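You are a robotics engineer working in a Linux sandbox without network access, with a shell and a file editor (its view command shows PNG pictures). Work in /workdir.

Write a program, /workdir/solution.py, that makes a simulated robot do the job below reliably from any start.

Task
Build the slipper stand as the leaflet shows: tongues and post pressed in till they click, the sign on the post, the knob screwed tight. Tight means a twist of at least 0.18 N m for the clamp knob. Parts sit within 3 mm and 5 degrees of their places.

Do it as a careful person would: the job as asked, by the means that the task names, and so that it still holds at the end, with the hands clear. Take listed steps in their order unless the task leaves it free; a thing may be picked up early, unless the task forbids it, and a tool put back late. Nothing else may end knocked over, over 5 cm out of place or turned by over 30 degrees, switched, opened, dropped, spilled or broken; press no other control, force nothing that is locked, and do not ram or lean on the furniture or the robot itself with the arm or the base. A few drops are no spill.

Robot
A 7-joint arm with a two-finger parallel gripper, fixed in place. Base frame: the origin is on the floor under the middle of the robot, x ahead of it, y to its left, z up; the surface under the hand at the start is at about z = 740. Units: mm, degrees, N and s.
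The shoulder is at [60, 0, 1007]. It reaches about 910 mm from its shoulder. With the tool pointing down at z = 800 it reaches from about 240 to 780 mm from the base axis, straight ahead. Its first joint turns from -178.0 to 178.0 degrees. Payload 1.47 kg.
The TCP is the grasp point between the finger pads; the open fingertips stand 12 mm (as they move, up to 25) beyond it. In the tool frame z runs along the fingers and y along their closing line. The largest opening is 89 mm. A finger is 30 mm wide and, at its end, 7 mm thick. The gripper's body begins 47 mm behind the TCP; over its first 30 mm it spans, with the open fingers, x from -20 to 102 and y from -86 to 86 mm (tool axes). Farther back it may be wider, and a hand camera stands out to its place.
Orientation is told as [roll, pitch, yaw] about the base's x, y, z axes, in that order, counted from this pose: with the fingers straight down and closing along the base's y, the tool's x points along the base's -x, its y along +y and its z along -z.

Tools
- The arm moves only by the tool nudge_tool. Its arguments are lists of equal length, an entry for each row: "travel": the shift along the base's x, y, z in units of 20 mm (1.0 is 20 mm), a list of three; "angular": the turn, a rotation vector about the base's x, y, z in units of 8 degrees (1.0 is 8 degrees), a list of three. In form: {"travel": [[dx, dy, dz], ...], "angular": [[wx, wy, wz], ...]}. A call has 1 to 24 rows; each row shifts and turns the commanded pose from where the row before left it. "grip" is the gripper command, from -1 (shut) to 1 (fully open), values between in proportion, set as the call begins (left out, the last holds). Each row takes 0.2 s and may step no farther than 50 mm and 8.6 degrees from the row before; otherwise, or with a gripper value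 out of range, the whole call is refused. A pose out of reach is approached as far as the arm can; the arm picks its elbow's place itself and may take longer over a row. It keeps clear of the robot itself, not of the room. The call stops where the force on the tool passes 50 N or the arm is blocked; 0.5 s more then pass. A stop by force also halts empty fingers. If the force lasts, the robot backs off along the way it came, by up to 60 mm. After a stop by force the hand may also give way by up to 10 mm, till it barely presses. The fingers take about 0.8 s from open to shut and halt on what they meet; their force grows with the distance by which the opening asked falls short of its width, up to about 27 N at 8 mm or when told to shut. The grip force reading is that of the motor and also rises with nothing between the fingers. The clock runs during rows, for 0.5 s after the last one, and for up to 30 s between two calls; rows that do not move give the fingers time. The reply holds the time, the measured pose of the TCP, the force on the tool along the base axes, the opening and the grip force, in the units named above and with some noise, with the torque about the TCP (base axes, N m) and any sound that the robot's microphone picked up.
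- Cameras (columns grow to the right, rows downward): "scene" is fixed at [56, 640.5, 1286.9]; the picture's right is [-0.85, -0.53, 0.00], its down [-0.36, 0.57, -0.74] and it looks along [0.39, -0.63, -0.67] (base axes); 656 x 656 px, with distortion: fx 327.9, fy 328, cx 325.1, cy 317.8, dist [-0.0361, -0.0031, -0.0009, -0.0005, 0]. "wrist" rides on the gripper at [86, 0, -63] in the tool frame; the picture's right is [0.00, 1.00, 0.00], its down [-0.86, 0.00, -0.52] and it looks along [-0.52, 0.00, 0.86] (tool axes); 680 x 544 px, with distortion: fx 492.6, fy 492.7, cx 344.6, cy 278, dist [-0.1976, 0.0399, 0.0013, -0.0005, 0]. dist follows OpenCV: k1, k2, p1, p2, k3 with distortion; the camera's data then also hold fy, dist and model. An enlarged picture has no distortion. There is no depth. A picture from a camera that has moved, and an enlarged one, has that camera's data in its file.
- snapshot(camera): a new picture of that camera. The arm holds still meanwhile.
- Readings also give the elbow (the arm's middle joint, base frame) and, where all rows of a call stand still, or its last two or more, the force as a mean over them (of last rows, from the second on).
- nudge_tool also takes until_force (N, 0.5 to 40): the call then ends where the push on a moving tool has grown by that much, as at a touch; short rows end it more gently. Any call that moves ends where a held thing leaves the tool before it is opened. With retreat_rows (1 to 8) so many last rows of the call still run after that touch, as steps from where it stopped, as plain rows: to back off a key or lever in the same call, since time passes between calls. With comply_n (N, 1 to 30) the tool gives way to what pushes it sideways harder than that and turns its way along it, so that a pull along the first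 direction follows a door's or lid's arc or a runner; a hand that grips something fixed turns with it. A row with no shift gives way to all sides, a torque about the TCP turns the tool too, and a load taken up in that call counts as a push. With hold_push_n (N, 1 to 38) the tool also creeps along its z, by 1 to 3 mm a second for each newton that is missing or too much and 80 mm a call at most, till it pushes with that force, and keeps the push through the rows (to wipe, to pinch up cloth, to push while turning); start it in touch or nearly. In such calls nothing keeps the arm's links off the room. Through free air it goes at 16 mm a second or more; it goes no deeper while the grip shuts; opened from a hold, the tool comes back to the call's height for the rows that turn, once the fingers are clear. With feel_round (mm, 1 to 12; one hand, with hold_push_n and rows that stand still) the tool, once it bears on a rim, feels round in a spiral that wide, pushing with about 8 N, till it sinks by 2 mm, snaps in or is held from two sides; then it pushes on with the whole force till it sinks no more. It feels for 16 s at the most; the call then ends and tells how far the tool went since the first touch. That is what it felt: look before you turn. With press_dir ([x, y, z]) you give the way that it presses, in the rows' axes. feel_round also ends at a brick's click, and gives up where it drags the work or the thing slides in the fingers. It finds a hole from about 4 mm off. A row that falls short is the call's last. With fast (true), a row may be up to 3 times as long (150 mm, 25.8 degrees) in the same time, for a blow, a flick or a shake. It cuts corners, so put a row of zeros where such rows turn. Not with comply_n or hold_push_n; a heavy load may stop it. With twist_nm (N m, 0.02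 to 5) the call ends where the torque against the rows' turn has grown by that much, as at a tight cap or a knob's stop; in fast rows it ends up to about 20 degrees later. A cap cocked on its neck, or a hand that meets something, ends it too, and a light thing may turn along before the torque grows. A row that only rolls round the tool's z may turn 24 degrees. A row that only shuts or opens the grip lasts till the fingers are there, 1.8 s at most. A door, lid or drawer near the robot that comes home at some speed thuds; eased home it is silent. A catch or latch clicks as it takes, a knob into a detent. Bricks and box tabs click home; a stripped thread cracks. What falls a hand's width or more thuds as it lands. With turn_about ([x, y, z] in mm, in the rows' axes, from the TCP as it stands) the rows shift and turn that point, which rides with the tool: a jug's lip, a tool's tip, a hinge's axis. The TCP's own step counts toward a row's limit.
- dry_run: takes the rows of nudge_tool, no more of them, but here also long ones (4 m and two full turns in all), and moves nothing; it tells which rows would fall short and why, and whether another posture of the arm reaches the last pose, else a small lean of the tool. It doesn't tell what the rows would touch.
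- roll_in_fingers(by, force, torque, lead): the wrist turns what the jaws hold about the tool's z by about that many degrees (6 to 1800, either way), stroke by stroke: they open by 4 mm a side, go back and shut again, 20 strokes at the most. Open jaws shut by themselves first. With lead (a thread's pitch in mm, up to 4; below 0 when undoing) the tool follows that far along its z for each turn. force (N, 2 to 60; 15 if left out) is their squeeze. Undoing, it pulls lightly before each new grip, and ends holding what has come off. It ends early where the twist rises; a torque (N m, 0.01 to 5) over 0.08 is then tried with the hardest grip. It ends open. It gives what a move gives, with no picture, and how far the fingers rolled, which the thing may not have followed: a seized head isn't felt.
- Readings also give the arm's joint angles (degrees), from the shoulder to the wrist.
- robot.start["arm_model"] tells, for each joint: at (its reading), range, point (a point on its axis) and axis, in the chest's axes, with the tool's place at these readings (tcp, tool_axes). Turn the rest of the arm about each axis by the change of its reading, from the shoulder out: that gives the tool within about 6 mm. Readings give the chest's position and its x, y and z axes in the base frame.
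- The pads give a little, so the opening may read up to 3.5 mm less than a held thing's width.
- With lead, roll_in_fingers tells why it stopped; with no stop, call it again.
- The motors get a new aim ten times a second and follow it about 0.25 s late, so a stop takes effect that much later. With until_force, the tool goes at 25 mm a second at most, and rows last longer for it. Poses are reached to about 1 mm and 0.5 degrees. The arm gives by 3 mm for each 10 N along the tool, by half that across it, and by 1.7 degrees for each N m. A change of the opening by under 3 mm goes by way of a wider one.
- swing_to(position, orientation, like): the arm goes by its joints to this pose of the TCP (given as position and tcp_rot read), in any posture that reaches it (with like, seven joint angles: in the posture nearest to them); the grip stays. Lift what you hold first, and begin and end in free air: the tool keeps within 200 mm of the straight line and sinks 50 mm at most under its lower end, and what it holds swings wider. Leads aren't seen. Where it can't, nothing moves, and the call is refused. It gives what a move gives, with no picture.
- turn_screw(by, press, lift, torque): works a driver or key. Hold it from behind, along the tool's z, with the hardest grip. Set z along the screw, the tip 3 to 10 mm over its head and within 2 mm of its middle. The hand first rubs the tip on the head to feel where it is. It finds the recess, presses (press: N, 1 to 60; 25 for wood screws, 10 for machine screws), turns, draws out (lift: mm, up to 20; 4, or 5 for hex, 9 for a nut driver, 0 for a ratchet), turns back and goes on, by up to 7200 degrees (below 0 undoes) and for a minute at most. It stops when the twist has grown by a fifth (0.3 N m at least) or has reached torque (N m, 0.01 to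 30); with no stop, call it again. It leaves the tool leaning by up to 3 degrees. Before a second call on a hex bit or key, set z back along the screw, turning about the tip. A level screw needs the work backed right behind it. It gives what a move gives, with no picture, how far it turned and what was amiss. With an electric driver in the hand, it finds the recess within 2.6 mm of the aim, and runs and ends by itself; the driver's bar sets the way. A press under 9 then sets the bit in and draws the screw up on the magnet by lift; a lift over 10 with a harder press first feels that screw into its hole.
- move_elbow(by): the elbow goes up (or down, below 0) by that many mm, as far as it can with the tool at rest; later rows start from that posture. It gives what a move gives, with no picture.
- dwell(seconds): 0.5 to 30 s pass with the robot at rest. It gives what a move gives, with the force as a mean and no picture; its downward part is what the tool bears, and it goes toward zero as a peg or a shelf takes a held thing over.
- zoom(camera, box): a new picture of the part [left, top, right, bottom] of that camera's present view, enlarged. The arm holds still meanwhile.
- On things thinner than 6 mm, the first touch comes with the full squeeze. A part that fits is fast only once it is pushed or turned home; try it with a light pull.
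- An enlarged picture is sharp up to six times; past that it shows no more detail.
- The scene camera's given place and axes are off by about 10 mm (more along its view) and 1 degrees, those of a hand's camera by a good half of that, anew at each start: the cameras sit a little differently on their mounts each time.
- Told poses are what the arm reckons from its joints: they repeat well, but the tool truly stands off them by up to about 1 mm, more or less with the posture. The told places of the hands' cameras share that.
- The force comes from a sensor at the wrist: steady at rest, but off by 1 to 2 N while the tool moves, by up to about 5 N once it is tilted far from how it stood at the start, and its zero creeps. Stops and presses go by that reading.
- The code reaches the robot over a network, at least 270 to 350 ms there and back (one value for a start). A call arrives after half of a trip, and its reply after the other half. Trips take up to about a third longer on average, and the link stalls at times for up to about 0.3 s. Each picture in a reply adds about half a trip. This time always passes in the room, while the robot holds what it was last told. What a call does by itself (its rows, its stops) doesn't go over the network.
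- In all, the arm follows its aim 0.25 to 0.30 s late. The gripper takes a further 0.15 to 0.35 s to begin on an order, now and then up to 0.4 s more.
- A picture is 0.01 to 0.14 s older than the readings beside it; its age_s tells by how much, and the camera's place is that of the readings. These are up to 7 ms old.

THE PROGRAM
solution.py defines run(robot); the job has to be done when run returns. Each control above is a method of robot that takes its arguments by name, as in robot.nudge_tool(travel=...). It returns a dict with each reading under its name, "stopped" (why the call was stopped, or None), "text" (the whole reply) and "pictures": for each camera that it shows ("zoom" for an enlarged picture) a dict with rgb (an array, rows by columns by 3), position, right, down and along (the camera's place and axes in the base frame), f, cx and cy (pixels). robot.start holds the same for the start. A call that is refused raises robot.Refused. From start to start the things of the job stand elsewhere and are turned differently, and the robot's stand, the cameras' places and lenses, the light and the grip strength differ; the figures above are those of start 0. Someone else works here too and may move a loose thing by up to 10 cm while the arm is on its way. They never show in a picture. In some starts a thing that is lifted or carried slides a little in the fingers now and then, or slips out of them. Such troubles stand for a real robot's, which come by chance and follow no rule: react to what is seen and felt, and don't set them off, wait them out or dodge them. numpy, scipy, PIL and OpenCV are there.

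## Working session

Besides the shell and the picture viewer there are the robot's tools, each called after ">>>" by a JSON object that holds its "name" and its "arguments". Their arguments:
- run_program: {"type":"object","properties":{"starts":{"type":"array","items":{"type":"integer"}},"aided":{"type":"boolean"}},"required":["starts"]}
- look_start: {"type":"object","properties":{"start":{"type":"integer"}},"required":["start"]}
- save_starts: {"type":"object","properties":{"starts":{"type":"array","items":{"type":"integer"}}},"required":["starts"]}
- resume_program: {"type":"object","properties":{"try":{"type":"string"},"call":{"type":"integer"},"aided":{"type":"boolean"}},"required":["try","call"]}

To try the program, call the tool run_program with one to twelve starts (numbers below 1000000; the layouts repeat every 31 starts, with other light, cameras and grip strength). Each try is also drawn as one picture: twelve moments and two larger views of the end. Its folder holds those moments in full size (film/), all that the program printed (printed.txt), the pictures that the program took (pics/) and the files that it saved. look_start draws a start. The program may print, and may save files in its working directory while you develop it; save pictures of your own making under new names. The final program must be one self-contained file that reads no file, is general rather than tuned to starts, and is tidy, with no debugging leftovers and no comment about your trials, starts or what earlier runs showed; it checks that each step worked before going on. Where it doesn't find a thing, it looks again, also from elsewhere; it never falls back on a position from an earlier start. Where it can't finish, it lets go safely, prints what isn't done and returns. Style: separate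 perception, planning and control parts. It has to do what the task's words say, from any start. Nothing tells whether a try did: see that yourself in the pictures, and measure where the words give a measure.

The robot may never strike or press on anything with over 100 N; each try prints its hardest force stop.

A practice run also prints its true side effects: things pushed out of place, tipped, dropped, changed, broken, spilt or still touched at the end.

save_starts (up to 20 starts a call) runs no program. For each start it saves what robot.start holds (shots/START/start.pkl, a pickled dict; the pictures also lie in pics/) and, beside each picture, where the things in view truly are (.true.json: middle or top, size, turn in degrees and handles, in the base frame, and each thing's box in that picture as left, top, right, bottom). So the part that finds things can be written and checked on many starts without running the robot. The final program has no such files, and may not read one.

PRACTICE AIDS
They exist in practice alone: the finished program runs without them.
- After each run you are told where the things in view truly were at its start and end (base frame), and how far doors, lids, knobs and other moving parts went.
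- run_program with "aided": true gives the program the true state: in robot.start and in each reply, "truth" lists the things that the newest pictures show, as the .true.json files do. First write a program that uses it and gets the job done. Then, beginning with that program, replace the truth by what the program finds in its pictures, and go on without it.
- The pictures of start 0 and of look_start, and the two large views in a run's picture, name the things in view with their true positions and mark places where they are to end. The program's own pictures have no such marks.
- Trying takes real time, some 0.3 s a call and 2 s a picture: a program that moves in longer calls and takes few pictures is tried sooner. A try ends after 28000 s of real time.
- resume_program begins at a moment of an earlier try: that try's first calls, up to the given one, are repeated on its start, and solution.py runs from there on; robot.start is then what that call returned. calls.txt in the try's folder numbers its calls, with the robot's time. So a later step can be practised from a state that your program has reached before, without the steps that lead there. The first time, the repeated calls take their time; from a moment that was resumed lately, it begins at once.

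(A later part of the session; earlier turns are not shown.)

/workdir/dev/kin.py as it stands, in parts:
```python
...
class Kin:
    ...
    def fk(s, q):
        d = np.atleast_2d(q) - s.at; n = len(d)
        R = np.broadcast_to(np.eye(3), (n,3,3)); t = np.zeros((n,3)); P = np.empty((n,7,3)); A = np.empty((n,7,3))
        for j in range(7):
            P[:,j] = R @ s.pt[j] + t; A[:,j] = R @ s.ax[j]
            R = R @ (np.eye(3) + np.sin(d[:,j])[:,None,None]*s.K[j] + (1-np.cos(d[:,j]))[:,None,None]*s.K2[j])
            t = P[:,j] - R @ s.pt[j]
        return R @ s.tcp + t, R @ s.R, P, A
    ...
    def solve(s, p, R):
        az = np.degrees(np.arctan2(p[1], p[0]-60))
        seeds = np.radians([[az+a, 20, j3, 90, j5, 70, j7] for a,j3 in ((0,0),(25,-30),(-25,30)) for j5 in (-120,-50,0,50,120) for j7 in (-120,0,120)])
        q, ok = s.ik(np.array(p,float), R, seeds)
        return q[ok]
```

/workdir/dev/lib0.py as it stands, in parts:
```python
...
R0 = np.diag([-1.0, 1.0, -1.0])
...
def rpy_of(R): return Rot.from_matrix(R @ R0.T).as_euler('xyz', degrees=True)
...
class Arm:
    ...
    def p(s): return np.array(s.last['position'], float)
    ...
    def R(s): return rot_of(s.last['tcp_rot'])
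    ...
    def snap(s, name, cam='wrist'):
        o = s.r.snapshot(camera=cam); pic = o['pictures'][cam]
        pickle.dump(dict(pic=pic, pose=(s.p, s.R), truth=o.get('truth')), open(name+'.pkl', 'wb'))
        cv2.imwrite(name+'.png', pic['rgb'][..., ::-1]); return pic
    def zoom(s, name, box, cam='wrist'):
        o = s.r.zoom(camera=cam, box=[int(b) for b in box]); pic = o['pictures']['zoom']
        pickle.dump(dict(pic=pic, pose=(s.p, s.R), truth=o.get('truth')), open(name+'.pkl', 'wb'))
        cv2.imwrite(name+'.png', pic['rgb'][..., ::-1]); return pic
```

```bash
cd /workdir; cat > dev/tile.py <<'EOF'
import sys,cv2,numpy as np
# usage: tile.py out cols width files...
out,cols,w=sys.argv[1],int(sys.argv[2]),int(sys.argv[3])
ims=[]
for f in sys.argv[4:]:
    i=cv2.imread(f); i=cv2.resize(i,(w,int(i.shape[0]*w/i.shape[1])),interpolation=cv2.INTER_AREA)
    i=cv2.convertScaleAbs(i,alpha=min(2.2,235/np.percentile(i,99)))
    cv2.putText(i,f.split('/')[-1][:-4],(3,12),0,.45,(0,255,255),1); ims.append(i)
h=max(i.shape[0] for i in ims)
ims=[cv2.copyMakeBorder(i,0,h-i.shape[0],0,0,0) for i in ims]
while len(ims)%cols: ims.append(ims[0]*0)
cv2.imwrite('/workdir/pics/'+out+'.png',np.vstack([np.hstack(ims[i:i+cols]) for i in range(0,len(ims),cols)]))
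EOF
cd runs/005_start6; python3 - <<'EOF'
import re
t=open('printed.txt').read()
t=re.sub(r'\| force.*?joint angles',' ja',t); t=re.sub(r'\| elbow.*','',t)
print(t[:3800])
EOF
python3 ../../dev/tile.py a 3 520 short.png long.png post.png post_t_z0.png post_s_z0.png post_s2_z0.png post_t2_z0.png sign_b.png knob_s_z0.png; python3 ../../dev/tile.py b 3 500 fing0_1.png fing0_0.png fing0_-1.png fing1_1.png fing1_0.png fing1_-1.png fw_1.png fw_0.png fw_-1.png
```

```text
swing [494.5  26.  937.7] [  2.6 -20.3   0.7 155.7  -6.2  13.7   8.9] fk err [0.3 0.5 0.3] 
    t: 3.8 | position: [494.4, 26.4, 938.0] | tcp_rot: [-0.2, 31.0, 179.9]  ja: [3.9, -20.3, -0.7, 155.6, -7.1, 13.8, 9.6] 
swing [535.   66.5 937.7] [ 21.   11.2  -0.  110.4 -30.2  73.  123.7] fk err [0.2 0.5 0.3] 
    t: 9.0 | position: [535.1, 66.2, 937.9] | tcp_rot: [-0.3, 30.9, 89.6]  ja: [16.7, 11.1, 4.5, 110.4, -30.9, 73.2, 124.5] 
swing [535.  -14.5 937.7] [ -15.1    8.2    0.2  114.7   32.1   69.3 -119.8] fk err [0.2 0.1 0.2] 
    t: 16.7 | position: [534.9, -14.7, 938.0] | tcp_rot: [0.1, 31.2, -89.8]  ja: [-18.1, 8.2, 3.2, 114.7, 31.9, 69.2, -119.8] 
swing [521.9  30.8 961.4] [  -0.    10.2    1.2  103.7    5.2   80.2 -160.3] fk err [ 0.1 -0.  -0.1] 
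    t: 20.4 | position: [522.0, 31.1, 961.2] | tcp_rot: [0.1, 15.2, -19.8]  ja: [-1.5, 10.4, 2.8, 103.5, 5.1, 80.3, -160.3] 
swing [582.7  26.  956. ] [ 3.000e+00  7.100e+00 -1.000e-01  1.115e+02 -3.000e-01  5.640e+01
  3.100e+00] fk err [0.2 0.4 0.2] 
    t: 26.7 | position: [582.3, 26.1, 955.6] | tcp_rot: [0.0, 4.7, -180.0]  ja: [8.7, 7.3, -6.0, 111.3, 0.7, 56.7, 2.4] 
swing [535.  -38.1 951.2] [-4.400e+00  2.200e+00 -1.000e-01  1.171e+02  0.000e+00  6.070e+01
  8.540e+01] fk err [0.2 0.  0.1] 
    t: 31.3 | position: [535.0, -38.1, 951.7] | tcp_rot: [0.1, 0.1, 90.1]  ja: [7.6, 2.3, -12.3, 116.9, 0.4, 60.9, 84.9] 
swing [497.  -39.9 903.4] [ -23.8   -1.6    0.5  137.8   58.6   55.4 -123.5] fk err [ 0.3 -0.2  0.1] 
    t: 38.4 | position: [497.0, -39.7, 903.5] | tcp_rot: [-0.3, 44.9, -120.2]  ja: [-3.5, -1.6, -19.7, 137.7, 57.8, 55.1, -122.8] 
swing [436.2  26.  888.1] [ -37.8  -35.6   57.8  163.2  158.2   16.3 -127. ] fk err [0.5 0.2 0.5] 
    t: 43.2 | position: [436.0, 25.6, 888.3] | tcp_rot: [0.0, 55.1, -180.0]  ja: [-39.1, -37.3, 60.1, 163.6, 155.9, 17.2, -122.7] 
swing [600.8 193.6 833.7] [ 2.38e+01  2.12e+01 -1.00e-01  1.19e+02 -5.35e+01  2.83e+01  9.32e+01] fk err [-0.5 -0.4 -0.4] 
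    t: 50.4 | position: [601.4, 193.6, 833.6] | tcp_rot: [-0.1, 30.9, 155.8]  ja: [24.2, 21.3, -0.6, 119.0, -53.0, 28.1, 93.0] 
swing [ 609.6 -198.8  873.7] [-18.2  15.4   0.  125.6  36.3  10.6 -46.3] fk err [ 0.1  0.4 -0.2] 
    t: 56.0 | position: [609.8, -198.7, 874.0] | tcp_rot: [-0.2, 31.0, 173.7]  ja: [-19.1, 15.4, 0.9, 125.6, 35.5, 10.6, -45.5] 
swing [633.7 -22.  876. ] [ -8.   16.    3.9 139.   -6.5 -20.    2.3] fk err [ 0.1 -0.3 -0.1] 
    t: 60.1 | position: [633.2, -21.7, 876.1] | tcp_rot: [0.2, 44.9, -179.8]  ja: [-7.2, 15.9, 3.0, 139.0, -7.1, -19.8, 3.0] 
swing [648.1  80.  817.7] [ 19.1  28.9  -6.  132.6  17.4 -26.3  -3.8] fk err [-0.3  0.1 -0.6] 
    t: 63.8 | position: [648.2, 80.6, 818.0] | tcp_rot: [0.1, 44.9, -179.6]  ja: [19.8, 28.9, -7.0, 132.7, 16.2, -26.0, -2.8] 
swing [ 648.1 -110.   817.7] [-20.5  30.    0.9 129.6 -31.6 -26.4  14.4] fk err [ 0.2  0.3 -0.4] 
    t: 68.4 | position: [648.0, -109.9, 818.0] | tcp_rot: [-0.3, 45.1, 179.8]  ja: [-21.0, 30.1, 1.4, 129.6, -31.8, -26.3, 14.4] 
swing [659.4  80.  839.4] [   2.7   24.     5.1  115.   -12.3   21.7 -162.3] fk err [ 0.5 -0.8  0.7] 
    t: 75.3 | position: [659.6, 80.0, 839.2] | tcp_rot: [0.1, -20.0, -0.1]  ja: [1.5, 24.1, 6.3, 114.8, -13.1, 21.8, -161.7] 
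swing [ 659.4 -110.   839.4] [ -10.3   48.2   -4.8   65.8 -169.   -47.   -19.1] fk err [-0.5 -0.1 -0.6] 
    t: 82.4 | position: [659.6, -110.0, 838.8] | tcp_rot: [0.0, -19.9, 0.1]  ja: [-7.7, 48.6, -10.4, 65.9, -163.3, -47.6, -22.7] 
swing [ 414.9 -150.7  853.9] [-2.750e+01 -4.700e+00  1.000e-01  1.427e+02  1.430e+01  4.420e+01
  7.220e+01] fk err [-0.   0.2  0.1] 
    t: 89.6 | position: [414.9, -150.4, 853.8] | tcp_rot: [-0.2, -9.8, 70.0]  ja: [-17.7, -5.0, -9.5, 143.0, 13.0, 43.7, 73.2] 
swing [496.4 212.9 839. ] [ 24.8   6.5   0.2 138.7  46.1  19.6 103.3] fk err [
```

View /workdir/pics/a.png

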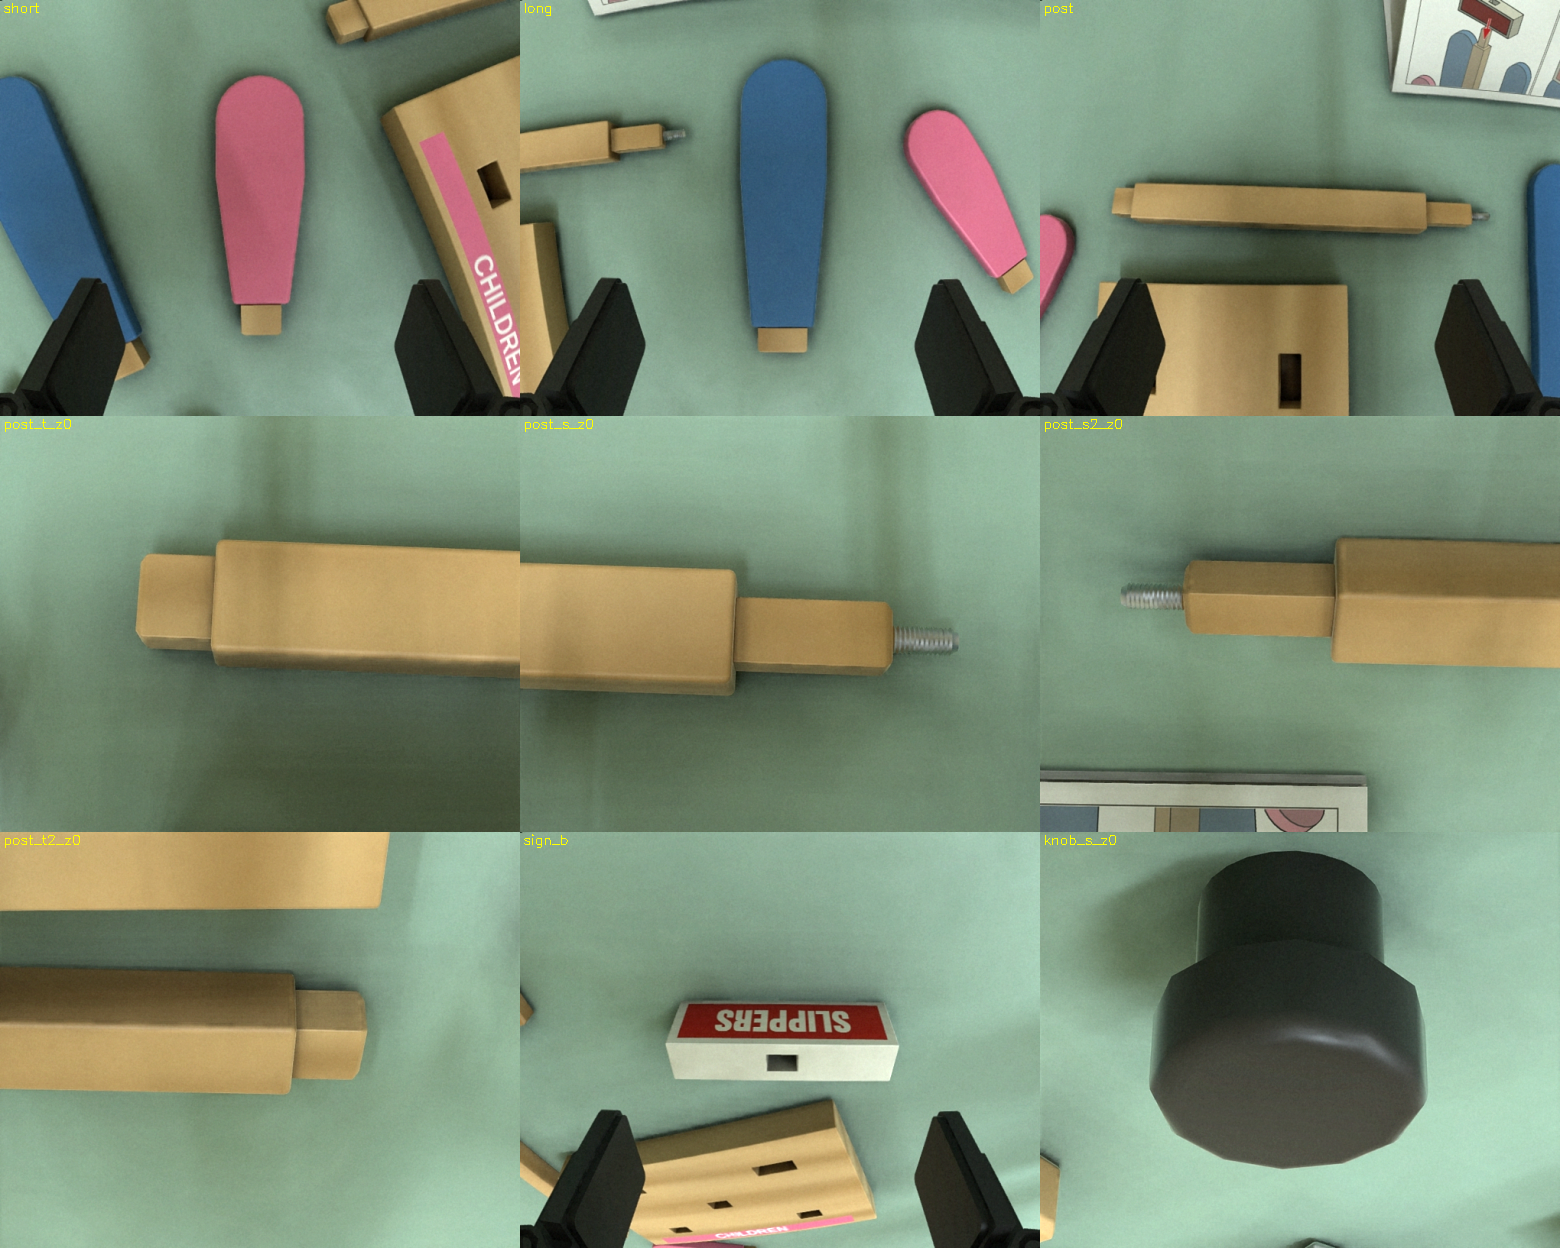

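View /workdir/pics/b.png

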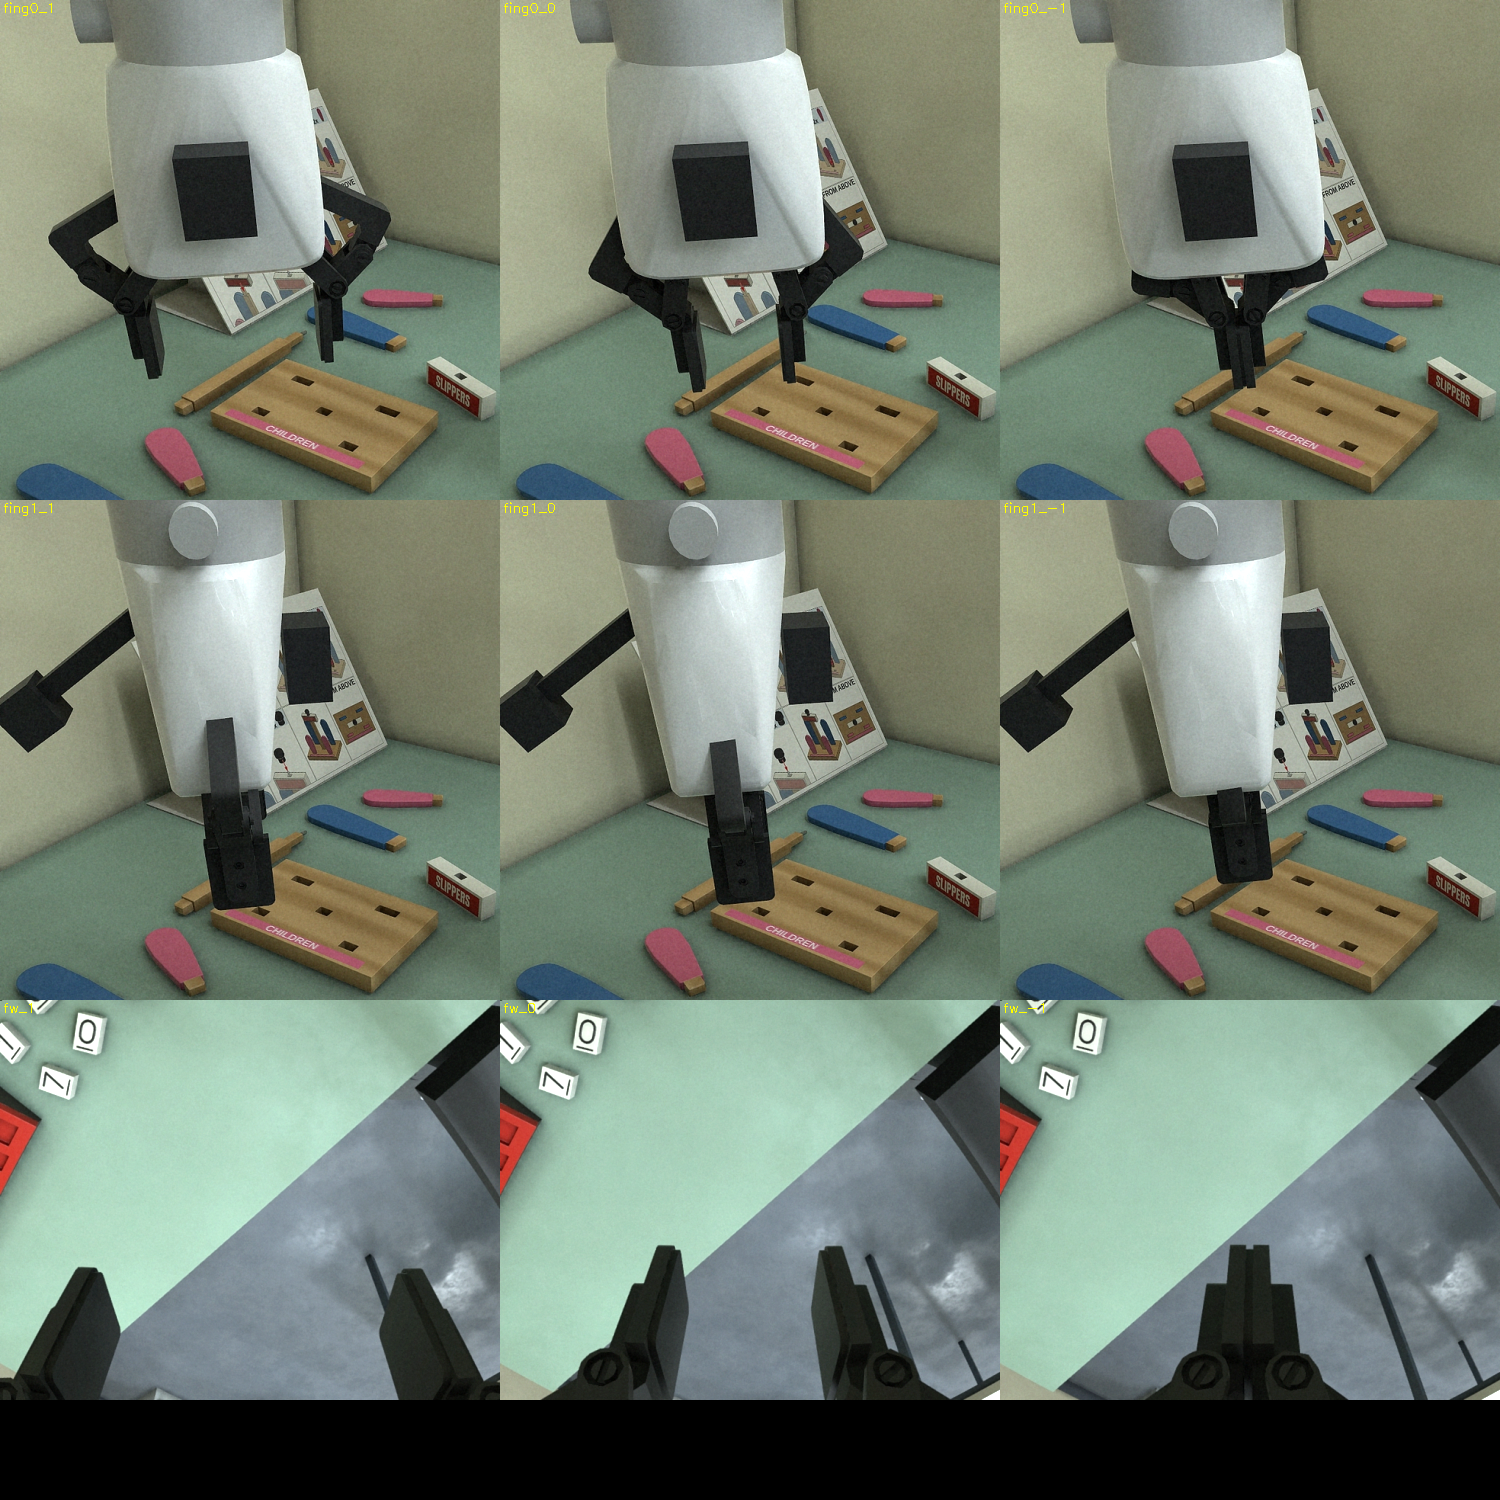

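```bash
cd /workdir; cat > dev/cam0.py <<'EOF'
import numpy as np, cv2, pickle
from scipy.spatial.transform import Rotation as Rot
class V:
    def __init__(s, pic, mount=np.zeros(6)):
        s.img=pic['rgb'].astype(np.float32); s.f=np.array([pic['f'],pic.get('fy',pic['f'])]); s.c=np.array([pic['cx'],pic['cy']])
        s.k=np.array(pic.get('dist',np.zeros(5)),float)
        s.R0=Rot.from_matrix(np.column_stack([pic['right'],pic['down'],pic['along']])).as_matrix(); s.p0=np.array(pic['position'],float); s.set(mount)
    def set(s,m):
        s.R=s.R0@Rot.from_rotvec(m[3:],degrees=True).as_matrix(); s.p=s.p0+s.R0@m[:3]
    def proj(s,P):
        q=(P-s.p)@s.R; x=q[...,0]/q[...,2]; y=q[...,1]/q[...,2]; r=x*x+y*y; k1,k2,p1,p2,k3=s.k
        g=1+r*(k1+r*(k2+r*k3))
        return np.stack([x*g+2*p1*x*y+p2*(r+2*x*x), y*g+p1*(r+2*y*y)+2*p2*x*y],-1)*s.f+s.c
    def ray(s,u):
        K=np.array([[s.f[0],0,s.c[0]],[0,s.f[1],s.c[1]],[0,0,1]])
        x=cv2.undistortPointsIter(np.array(u,float).reshape(-1,1,2),K,s.k,None,None,(3,30,1e-8)).reshape(-1,2)
        return np.column_stack([x,np.ones(len(x))])@s.R.T
    def onz(s,u,z):
        d=s.ray(u); return s.p+d*((z-s.p[2])/d[:,2])[:,None]
    def ortho(s,o,ex,ey,w,h,res):
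        X,Y=np.meshgrid(np.arange(-w/2,w/2+1e-6,res),np.arange(-h/2,h/2+1e-6,res))
        u=s.proj(np.array(o)+X[...,None]*ex+Y[...,None]*ey).astype(np.float32)
        return cv2.remap(s.img,u[...,0],u[...,1],cv2.INTER_CUBIC)
def load(f,m=np.zeros(6)): return V(pickle.load(open(f,'rb'))['pic'],m)
EOF
cat > dev/cal0.py <<'EOF'
import sys; sys.path.insert(0,'dev')
from cam0 import *
from scipy.optimize import least_squares
vs=[load(f'runs/005_start6/base{i}.pkl') for i in range(8)]
def Rz(a): return Rot.from_euler('z',a,degrees=True).as_matrix()
# planar lines: (axis, value, from, to, name)
L=[(1,-70,-98,98,'strip_f'),(1,-57,-98,98,'strip_b'),(0,-100,-68,-59,'strip_l'),(0,100,-68,-59,'strip_r'),
   (0,-120,-72,72,'l'),(0,120,-72,72,'r'),(1,-75,-117,117,'f'),(1,75,-117,117,'b')]
for nm,(x,y,w,h) in dict(L1=(-66,42,15,6),L2=(66,42,15,6),P=(0,0,9,6),S1=(-66,-42,10,6),S2=(66,-42,10,6)).items():
    L+=[(0,x-w,y-h+2,y+h-2,nm+'l'),(0,x+w,y-h+2,y+h-2,nm+'r'),(1,y-h,x-w+2,x+w-2,nm+'f'),(1,y+h,x-w+2,x+w-2,nm+'b')]
P=[];N=[];I=[]
for i,(ax,v,a,b,n) in enumerate(L):
    for t in np.linspace(a,b,max(4,int((b-a)/4))):
        P.append([v,t,0] if ax==0 else [t,v,0]); N.append([1,0,0] if ax==0 else [0,1,0]); I.append(i)
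P=np.array(P,float);N=np.array(N,float);I=np.array(I)
x=np.r_[np.zeros(6),535,26,766,180]; off=np.zeros(len(L))
def world(x,off,d=0): return (P+N*(off[I]+d)[:,None])@Rz(x[9]).T+x[6:9]
for it,r in enumerate([7,6,5,4,3,3,2,2,1.5,1.5]):
    obs=[]
    for v in vs:
        v.set(x[:6]); u=v.proj(world(x,off)); T=np.cross(N,[0,0,1.])@Rz(x[9]).T
        t=v.proj(world(x,off)+T)-u; t/=np.linalg.norm(t,axis=1,keepdims=True); n=t[:,::-1]*[1,-1]
        if it==0:
            # coarse shift
            pass
        s=np.arange(-r*(3 if it<2 else 1)-1,r*(3 if it<2 else 1)+1.01,.25)
        pr=0
        for k in (-1.5,0,1.5):
            m=(u[:,None]+n[:,None]*s[:,None]+t[:,None]*k).astype(np.float32); pr=pr+cv2.remap(v.img,m[...,0],m[...,1],cv2.INTER_CUBIC)/3
        g=np.linalg.norm(pr[:,6:]-pr[:,:-6],axis=2); ss=s[3:-3]; j=g[:,1:-1].argmax(1)+1; a=np.arange(len(u))
        dd=(g[a,j+1]-g[a,j-1])/(2*(2*g[a,j]-g[a,j+1]-g[a,j-1])+1e-6)
        ok=(g[a,j]>8)&(np.abs(dd)<=.5)&(u[:,0]>5)&(u[:,0]<675)&(u[:,1]>5)&(u[:,1]<539)&~((u[:,1]>350)&(np.abs(u[:,0]-340)>160))
        obs.append((u+n*(ss[j]+dd*.25)[:,None],n,ok))
    def res(p):
        o=p[10:] if it>=4 else off; out=[]
        for v,(u,n,ok) in zip(vs,obs):
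            v.set(p[:6]); out.append((((v.proj(world(p,o))-u)*n).sum(1))[ok])
        return np.r_[np.concatenate(out),p[10:]*.05,(o[4]+o[5])*5,(o[6]+o[7])*5,p[:3]*.05]
    sol=least_squares(res,np.r_[x,off],loss='cauchy',f_scale=max(.5,r/3)); x=sol.x[:10]
    if it>=4: off=sol.x[10:]
    print(it,x.round(2),np.median(np.abs(sol.fun)).round(3))
print({l[4]:round(l[1]+o,2) for l,o in zip(L,off)})
for v,(u,n,ok) in zip(vs,obs):
    def r1(d):
        v.set(x[:6]); return (((v.proj((world(x,off)-x[6:9])@Rz(d[3]).T+x[6:9]+d[:3])-u)*n).sum(1))[ok]
    s=least_squares(r1,np.zeros(4),loss='cauchy',f_scale=.5); print(s.x.round(2),np.median(np.abs(s.fun)).round(3))
np.save('dev/mount6.npy',x)
EOF
python3 dev/cal0.py
```

```text
0 [ 1.5600e+00  2.6800e+00 -3.3800e+00 -2.9000e-01 -9.0000e-02 -2.8000e-01
  5.3459e+02  2.6450e+01  7.6547e+02  1.8047e+02] 0.601
1 [ 1.6500e+00  2.9100e+00 -3.4300e+00 -2.6000e-01 -1.0000e-01 -2.8000e-01
  5.3459e+02  2.6430e+01  7.6547e+02  1.8047e+02] 0.567
2 [ 1.6800e+00  2.9300e+00 -3.4200e+00 -2.5000e-01 -1.0000e-01 -2.4000e-01
  5.3459e+02  2.6440e+01  7.6549e+02  1.8043e+02] 0.479
3 [ 1.6600e+00  2.9800e+00 -3.5200e+00 -2.4000e-01 -1.0000e-01 -2.5000e-01
  5.3459e+02  2.6420e+01  7.6555e+02  1.8043e+02] 0.473
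4 [ 1.6900e+00  3.0500e+00 -2.3700e+00 -2.3000e-01 -1.0000e-01 -2.4000e-01
  5.3456e+02  2.6320e+01  7.6559e+02  1.8043e+02] 0.236
5 [ 1.6800e+00  3.0600e+00 -2.2500e+00 -2.3000e-01 -1.0000e-01 -2.4000e-01
  5.3457e+02  2.6320e+01  7.6559e+02  1.8043e+02] 0.225
6 [ 1.7100e+00  3.0700e+00 -2.2200e+00 -2.3000e-01 -1.1000e-01 -2.6000e-01
  5.3455e+02  2.6320e+01  7.6561e+02  1.8044e+02] 0.212
7 [ 1.7100e+00  3.0600e+00 -2.2300e+00 -2.3000e-01 -1.1000e-01 -2.6000e-01
  5.3456e+02  2.6320e+01  7.6561e+02  1.8044e+02] 0.214
8 [ 1.7100e+00  3.0900e+00 -2.2600e+00 -2.2000e-01 -1.1000e-01 -2.6000e-01
  5.3454e+02  2.6320e+01  7.6565e+02  1.8044e+02] 0.211
9 [ 1.7100e+00  3.0900e+00 -2.2400e+00 -2.2000e-01 -1.1000e-01 -2.6000e-01
  5.3453e+02  2.6320e+01  7.6565e+02  1.8044e+02] 0.21
{'strip_f': np.float64(-70.85), 'strip_b': np.float64(-56.81), 'strip_l': np.float64(-99.92), 'strip_r': np.float64(99.62), 'l': np.float64(-119.31), 'r': np.float64(119.31), 'f': np.float64(-74.51), 'b': np.float64(74.51), 'L1l': np.float64(-81.1), 'L1r': np.float64(-50.4), 'L1f': np.float64(35.45), 'L1b': np.float64(48.3), 'L2l': np.float64(50.39), 'L2r': np.float64(81.22), 'L2f': np.float64(35.44), 'L2b': np.float64(48.28), 'Pl': np.float64(-9.4), 'Pr': np.float64(9.37), 'Pf': np.float64(-6.35), 'Pb': np.float64(6.36), 'S1l': np.float64(-76.15), 'S1r': np.float64(-55.37), 'S1f': np.float64(-48.33), 'S1b': np.float64(-35.46), 'S2l': np.float64(55.37), 'S2r': np.float64(76.17), 'S2f': np.float64(-48.24), 'S2b': np.float64(-35.48)}
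[ 0.   -0.08  0.1   0.01] 0.121
[-0.2  -0.08 -0.21 -0.02] 0.14
[-0.09  0.14 -0.39  0.02] 0.141
[-0.01 -0.01  0.3  -0.02] 0.099
[ 0.07  0.14 -0.42 -0.04] 0.123
[-0.06  0.03  0.17  0.01] 0.152
[ 0.07 -0.23 -0.07  0.01] 0.129
[0.04 0.12 0.25 0.03] 0.123
```

```bash
cd /workdir; cat > dev/meas.py <<'EOF'
import sys; sys.path.insert(0,'dev')
from cam0 import *
np.set_printoptions(suppress=True,precision=2,linewidth=200)
m=np.load('dev/mount6.npy')[:6]; D='runs/005_start6/'
def strip(f,c,yaw,z,w,h,res=.15):
    v=load(D+f+'.pkl',m); a=np.radians(yaw); ez=np.array([-np.sin(a),np.cos(a),0]); ex=np.array([np.cos(a),np.sin(a),0])
    o=v.ortho([*c,z],ez,ex,w,h,res); return o
def grid(o,w,h,res=.15):
    o=cv2.convertScaleAbs(o[...,::-1],alpha=1.8)
    for x in range(-int(w/2)//10*10,int(w/2)+1,10):
        px=int(round((x+w/2)/res)); cv2.line(o,(px,0),(px,12),(0,0,255),1); cv2.putText(o,str(x),(px-8,24),0,.35,(0,0,0),1)
        for y in range(-30,31,10): cv2.circle(o,(px,int(round((y+h/2)/res))),1,(0,0,255),-1)
    return o
for f,c,yaw,ch,L in (('short',(638,177),-114,[.5,-1,.5],131),('long',(650,-203),-96,[-.5,-.5,1],181)):
    o=strip(f,c,yaw,751,200,70,.1); k=cv2.GaussianBlur(o@np.array(ch,np.float32),(0,0),2)
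    th=(k[350,1000]+k[10,1000])/2
    print(f)
    for z in np.arange(-L/2+12,L/2+2,6):
        col=k[:,int((z+100)/.1)]; idx=np.where(col>th)[0]
        if len(idx): print(' %.1f:%.1f/%.1f'%(z+L/2,(idx[-1]-idx[0])*.1,(idx[-1]+idx[0])*.05-35),end='')
    idx=np.where(k[350]>th)[0]; print('\n ends',idx[[0,-1]]*.1-100+L/2)
ims=[grid(strip('short',(638,177),-114,751,270,60),270,60),grid(strip('long',(650,-203),-96,751,270,60),270,60),grid(strip('post',(705,-22),178,757,270,40),270,40),
grid(strip('post_t_z0',(705,-22),178,755,270,40)+strip('post_s_z0',(705,-22),178,754,270,40),270,40)]
cv2.imwrite('pics/a.png',np.vstack(ims))
EOF
python3 dev/meas.py
```

```text
short
 18.0:28.2/0.0 24.0:29.8/0.0 30.0:31.4/-0.1 36.0:32.8/-0.1 42.0:34.3/-0.1 48.0:36.0/-0.2 54.0:37.2/-0.2 60.0:38.8/-0.3 66.0:40.3/-0.4 72.0:41.9/-0.4 78.0:43.3/-0.4 84.0:43.5/-0.4 90.0:43.5/-0.5 96.0:43.4/-0.5 102.0:43.5/-0.6 108.0:43.4/-0.6 114.0:41.5/-0.5 120.0:35.6/-0.6 126.0:23.5/-0.6
 ends [ 15.6 129.5]
long
 18.0:37.3/-0.2 24.0:38.5/-0.2 30.0:39.5/-0.2 36.0:40.4/-0.2 42.0:41.4/-0.1 48.0:42.1/-0.1 54.0:43.1/-0.0 60.0:44.0/0.0 66.0:44.9/-0.0 72.0:45.9/0.1 78.0:46.9/0.1 84.0:47.7/0.1 90.0:48.7/0.1 96.0:49.6/0.1 102.0:50.5/0.1 108.0:51.2/0.2 114.0:51.1/0.1 120.0:51.2/0.2 126.0:51.1/0.2 132.0:51.2/0.3 138.0:51.3/0.2 144.0:51.2/0.3 150.0:51.3/0.4 156.0:50.8/0.3 162.0:48.6/0.3 168.0:42.9/0.2 174.0:32.1/0.4
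 ends [ 16.7 179.9]
```

View /workdir/pics/a.png

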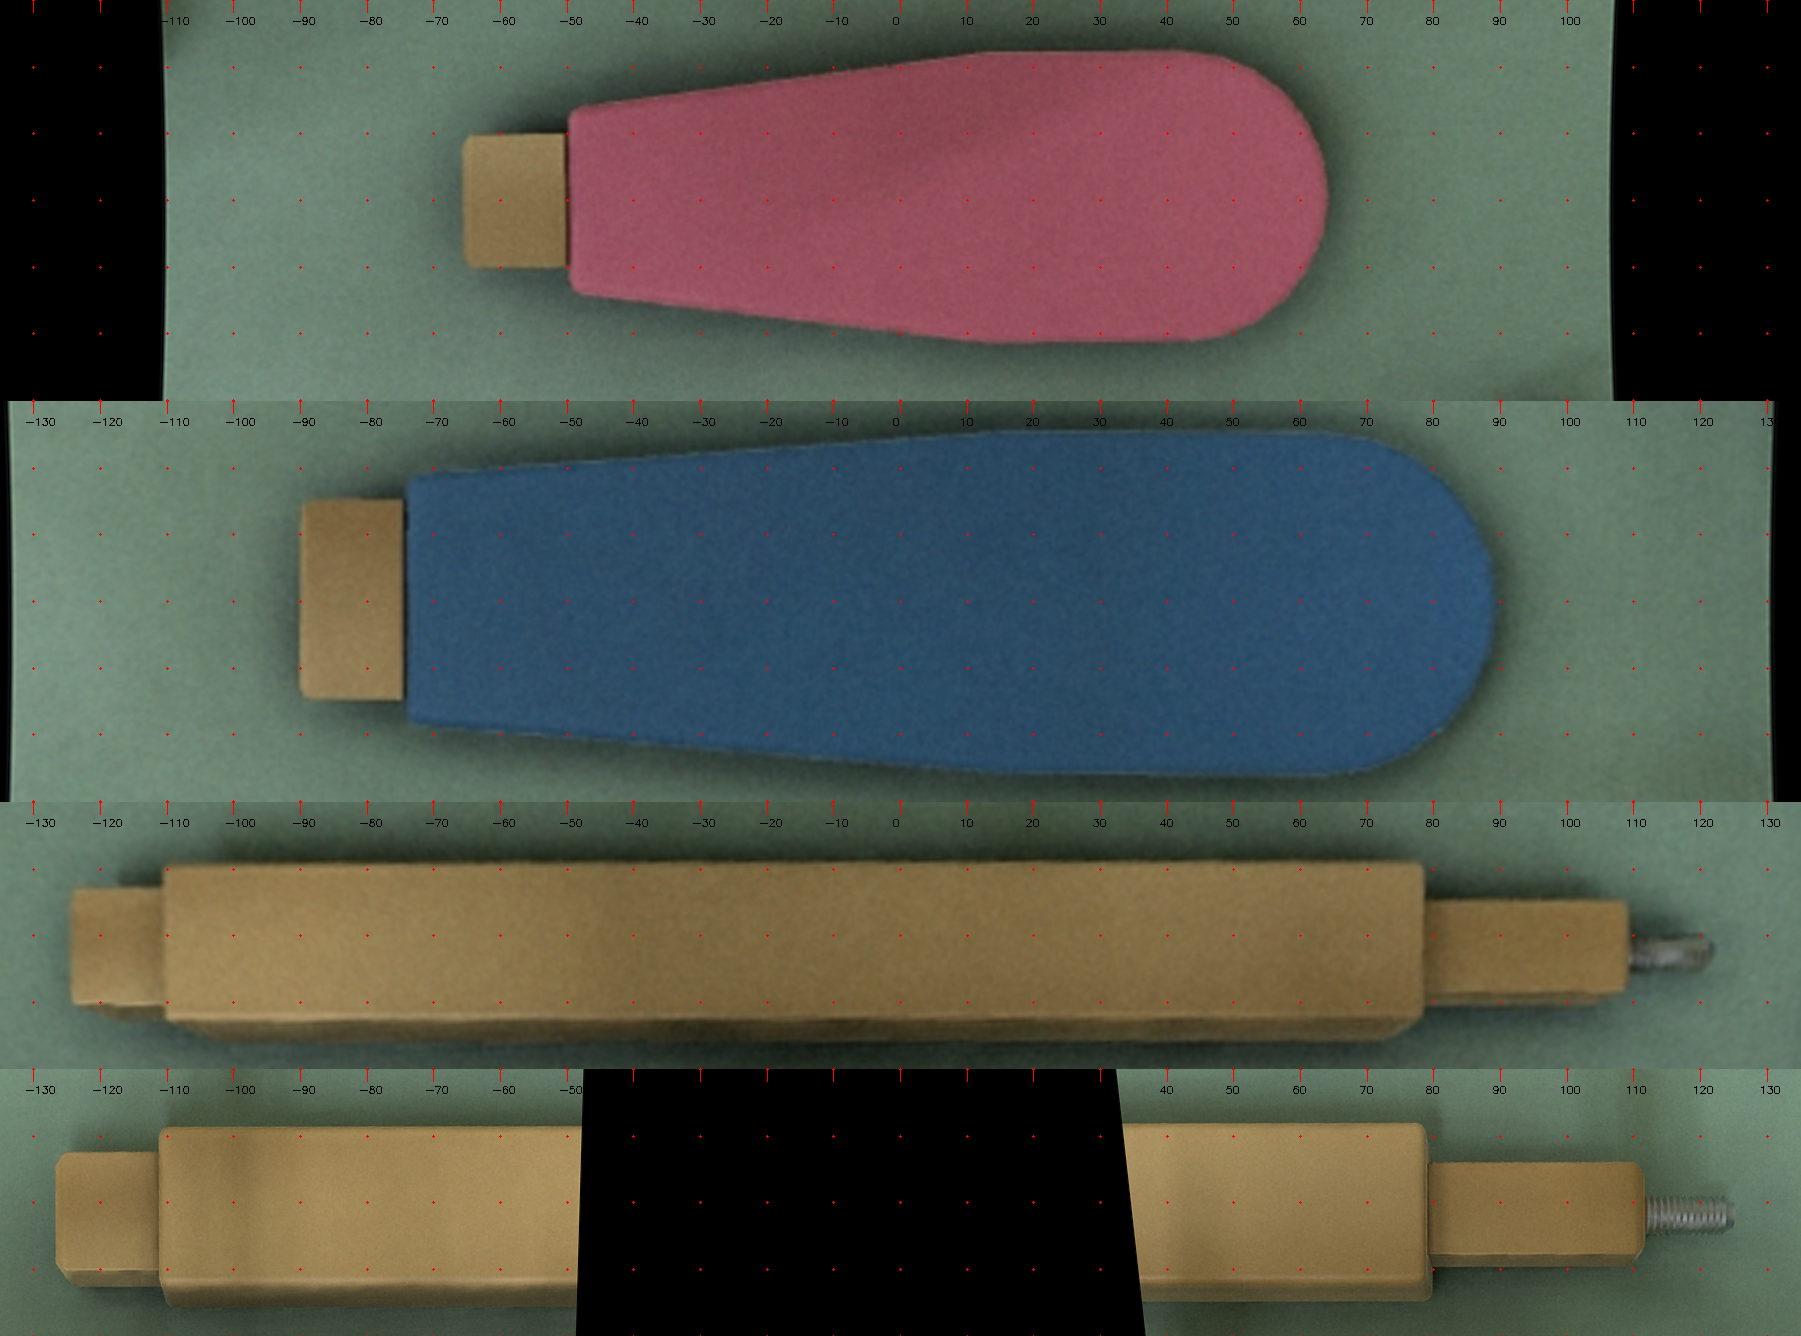

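```bash
cd /workdir
cat > dev/exp_common.py <<'EOF'
CAM=np.array([86,0,-63.])
def tip(w): return 59.1+np.sqrt(55**2-(w/2-9)**2)+61-150
def T(R=np.eye(3),p=(0,0,0)):
    M=np.eye(4); M[:3,:3]=R; M[:3,3]=p; return M
def lying(c,yaw,L,th):
    a=np.radians(yaw); x=np.array([np.cos(a),np.sin(a),0]); z=np.array([-np.sin(a),np.cos(a),0]); y=np.cross(z,x)
    if y[2]>0: x,y=-x,-y
    return T(np.column_stack([x,y,z]),np.array([c[0],c[1],739.65+th/2])-z*L/2)
def grasp(theta,zc,w,th,cam=1,gap=1.2):
    t=np.radians(theta); z=np.array([0,np.cos(t),-np.sin(t)]); x=cam*np.array([0,-np.sin(t),-np.cos(t)])
    corner=tip(w)*z+15*x*np.sign(x[1]) if theta else tip(w)*z
    return T(np.column_stack([x,np.cross(z,x),z]),np.array([0,th/2-gap,zc])-corner)
def short(o):
    return ' | '.join(l for l in o['text'].split('\n') if not l.startswith(('chest','elbow','joint')))
class X(Arm):
    def __init__(s,r): super().__init__(r); s.k=Kin(r.start)
    def swing(s,M):
        p,R=M[:3,3],M[:3,:3]; qs=s.k.solve(p,R); cur=np.radians(s.last['joint angles'])
        cost=np.abs(qs-cur).max(1)*.2+np.abs(qs[:,2])+np.abs(qs[:,4])*.5+np.maximum(0,np.abs(qs[:,6])-2.2)*2
        s.last=s.r.swing_to(position=list(p),orientation=list(rpy_of(R)),like=list(np.degrees(qs[cost.argmin()]))); print('swing',short(s.last))
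    def go(s,M,step=45,**kw):
        p,R=M[:3,3],M[:3,:3]; d=p-s.p; w=Rot.from_matrix(R@s.R.T).as_rotvec(degrees=True)
        n=int(min(24,max(1,np.ceil(np.linalg.norm(d)/step),np.ceil(np.linalg.norm(w)/8))))
        s.last=s.r.nudge_tool(travel=[list(d/n/20)]*n,angular=[list(w/n/8)]*n,**kw); print('go',p.round(1),short(s.last))
    def rel(s,d,n=1,**kw):
        s.last=s.r.nudge_tool(travel=[list(np.array(d)/n/20)]*n,angular=[[0,0,0]]*n,**kw); print('rel',d,short(s.last))
    def grip(s,w):
        s.last=s.r.nudge_tool(travel=[[0,0,0]],angular=[[0,0,0]],grip=max(-1,w/44.4-1)); print('grip',short(s.last))
    def scene(s,name,p,h=45):
        sc=s.r.start['pictures']['scene']; v=p-sc['position']; u=np.array([v@sc['right'],v@sc['down']])/(v@sc['along'])*sc['f']+[sc['cx'],sc['cy']]
        s.zoom(name,[u[0]-h,u[1]-h,u[0]+h,u[1]+h],'scene')
    def truth(s,name):
        o=s.r.snapshot(camera='scene'); print('  TRUTH',[(t['centre'],t['yaw'],t['tilt']) for t in o['truth'] if name in t['name']])
def up(M,h): return T(p=(0,0,h))@M
EOF
cat dev/lib0.py dev/kin.py dev/exp_common.py > solution.py; cat >> solution.py <<'EOF'
def run(robot):
    a=X(robot)
    P=lying((650,-203),-96,181,12); G=grasp(0,122,52,12,cam=-1)
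    a.swing(up(P@G,120)); a.grip(72); a.go(up(P@G,15)); a.go(P@G,step=5,until_force=6); a.grip(0); a.go(up(P@G,100))
    P2=lying((470,-290),60,181,12)
    a.swing(up(P2@G,100)); a.snap('held0'); a.go(up(P2@G,8)); a.go(up(P2@G,-2),step=3,until_force=3); a.grip(72); a.go(up(P2@G,80)); a.truth('long')
    G=grasp(48,122,52,12)
    a.swing(up(P2@G,80)); a.snap('pre'); a.go(up(P2@G,15)); a.go(P2@G,step=5,until_force=6); a.grip(0); a.snap('gripped'); a.go(up(P2@G,120)); a.snap('lifted')
    B=T(Rz(180.44),(534.53,26.32,765.65)); S=B@T(p=(66,42,-16))
    a.swing(up(S@G,120)); a.go(up(S@G,24)); a.rel([0,0,0],3); a.go(up(S@G,24)); a.snap('hover'); a.truth('long'); a.scene('s_hover',S[:3,3]+[0,0,80])
    a.rel([0,0,-26],13,until_force=4); a.snap('touch')
    a.rel([0,0,0],2,hold_push_n=10,feel_round=3,press_dir=[0,0,-1]); a.snap('felt')
    for i in range(14):
        a.rel([0,0,-1],1); 
        if a.last['force'][2]>42: break
    a.snap('pressed'); a.truth('long')
    a.rel([0,0,4],2)
    a.grip(72); a.truth('long'); a.truth('base'); a.snap('open')
EOF
```

```text
(no output)
```

>>> {"name": "run_program", "arguments": {"starts": [6], "aided": true}}

```text
start 6: the program crashed; ended at 13 s after 7 calls; force stops 0; side effects: stand long is still touched; picture: runs/006_start6/film.png
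truly, at the start (base frame, mm): slipper stand base middle [535.0, 26.0, 753.0], turned -180.0 degrees; slipper sign middle [425.0, -123.0, 758.0], turned 160.0 degrees; short tongue middle [640.0, -325.0, 746.0], turned -63.0 degrees; short tongue middle [638.0, 177.0, 746.0], turned -114.0 degrees; long tongue middle [675.0, 285.0, 746.0], turned -87.0 degrees; long tongue middle [650.0, -203.0, 746.0], turned -96.0 degrees; stand post middle [705.0, -22.0, 749.0], turned 178.0 degrees; clamp knob middle [523.0, 259.0, 754.0], turned -93.0 degrees; slipper stand leaflet middle [887.0, -299.0, 873.0], turned -91.0 degrees
truly, at the end (base frame, mm): slipper stand base middle [535.0, 26.0, 753.0], turned -180.0 degrees; slipper sign middle [425.0, -123.0, 758.0], turned 160.0 degrees; short tongue middle [640.0, -325.0, 746.0], turned -63.0 degrees; short tongue middle [638.0, 177.0, 746.0], turned -114.0 degrees; long tongue middle [675.0, 285.0, 746.0], turned -87.0 degrees; long tongue middle [649.0, -203.0, 845.0], turned -95.0 degrees; stand post middle [705.0, -22.0, 749.0], turned 178.0 degrees; clamp knob middle [523.0, 259.0, 754.0], turned -93.0 degrees; slipper stand leaflet middle [887.0, -299.0, 873.0], turned -91.0 degrees
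swing t: 4.2 | position: [681.0, -206.5, 883.1] | tcp_rot: [0.1, -0.1, 173.8] | force: [0.1, -0.1, -0.3] | moment: [0.02, 0.03, -0.01] | gripper_width: 88.8 | grasp_force: 0.0
grip t: 5.6 | position: [680.9, -206.5, 883.2] | tcp_rot: [0.1, -0.1, 173.8] | force: [0.1, -0.1, -0.4] | mean force: [0.05, -0.21, -0.28] | moment: [0.01, 0.01, 0.0] | gripper_width: 72.0 | grasp_force: 0.2
go [ 681.3 -206.3  778.3] t: 7.3 | position: [681.6, -206.1, 778.1] | tcp_rot: [-0.2, -0.2, 174.3] | force: [0.4, 0.2, 0.0] | moment: [-0.03, 0.07, -0.01] | gripper_width: 72.0 | grasp_force: 0.0
go [ 681.3 -206.3  763.3] t: 8.8 | position: [681.7, -205.8, 763.7] | tcp_rot: [0.2, 0.2, 173.8] | force: [0.2, 0.0, 0.0] | moment: [0.01, 0.03, -0.01] | gripper_width: 72.0 | grasp_force: 0.0
grip t: 10.9 | position: [681.7, -205.9, 764.1] | tcp_rot: [0.2, 0.3, 173.8] | force: [0.3, 0.2, 0.2] | mean force: [0.21, 0.06, 0.22] | moment: [-0.04, -0.03, 0.0] | gripper_width: 52.0 | grasp_force: 21.5
go [ 681.3 -206.3  863.3] t: 12.4 | position: [680.2, -206.3, 860.9] | tcp_rot: [-0.2, -0.2, 174.3] | force: [0.3, 0.0, -1.3] | moment: [0.02, 0.03, 0.01] | gripper_width: 52.0 | grasp_force: 22.0
Traceback (most recent call last):
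  File "solution.py", line 114, in run
    a.swing(up(P2@G,100)); a.snap('held0'); a.go(up(P2@G,8)); a.go(up(P2@G,-2),step=3,until_force=3); a.grip(72); a.go(up(P2@G,80)); a.truth('long')
    ~~~~~~~^^^^^^^^^^^^^^
  File "solution.py", line 94, in swing
    s.last=s.r.swing_to(position=list(p),orientation=list(rpy_of(R)),like=list(np.degrees(qs[cost.argmin()]))); print('swing',short(s.last))
           ~~~~~~~~~~~~^^^^^^^^^^^^^^^^^^^^^^^^^^^^^^^^^^^^^^^^^^^^^^^^^^^^^^^^^^^^^^^^^^^^^^^^^^^^^^^^^^^^^^^
Refused: it found no way there; nothing moved
```

```bash
cd /workdir; cat >> dev/exp_common.py <<'EOF'
def _swing(s,M):
    p,R=M[:3,3],M[:3,:3]; qs=s.k.solve(p,R); cur=np.radians(s.last['joint angles'])
    cost=np.abs(qs-cur).max(1)*.2+np.abs(qs[:,2])+np.abs(qs[:,4])*.5+np.maximum(0,np.abs(qs[:,6])-2.2)*2
    q=qs[cost.argmin()]
    for n in range(2,200):
        tp,tR,_,_=s.k.fk(np.linspace(cur,q,n+1)); tp[0],tR[0],tp[-1],tR[-1]=s.p,s.R,p,R
        d=np.diff(tp,axis=0); w=Rot.from_matrix(tR[1:]@tR[:-1].transpose(0,2,1)).as_rotvec(degrees=True)
        if np.linalg.norm(d,axis=1).max()<40 and np.linalg.norm(w,axis=1).max()<8: break
    print('plan',np.degrees(q).round(),n,'min z',tp[:,2].min().round())
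    for i in range(0,n,24):
        kw=dict(travel=(d[i:i+24]/20).tolist(),angular=(w[i:i+24]/8).tolist())
        if i==0: print('dry',s.r.dry_run(**kw)['text'][:300])
        s.last=s.r.nudge_tool(**kw); print('swing',p.round(1),short(s.last),s.last['joint angles'])
X.swing=_swing
EOF
sed -n '/^def run/,$p' solution.py > dev/run_exp1.py; cat dev/lib0.py dev/kin.py dev/exp_common.py dev/run_exp1.py > solution.py
```

```text
(no output)
```

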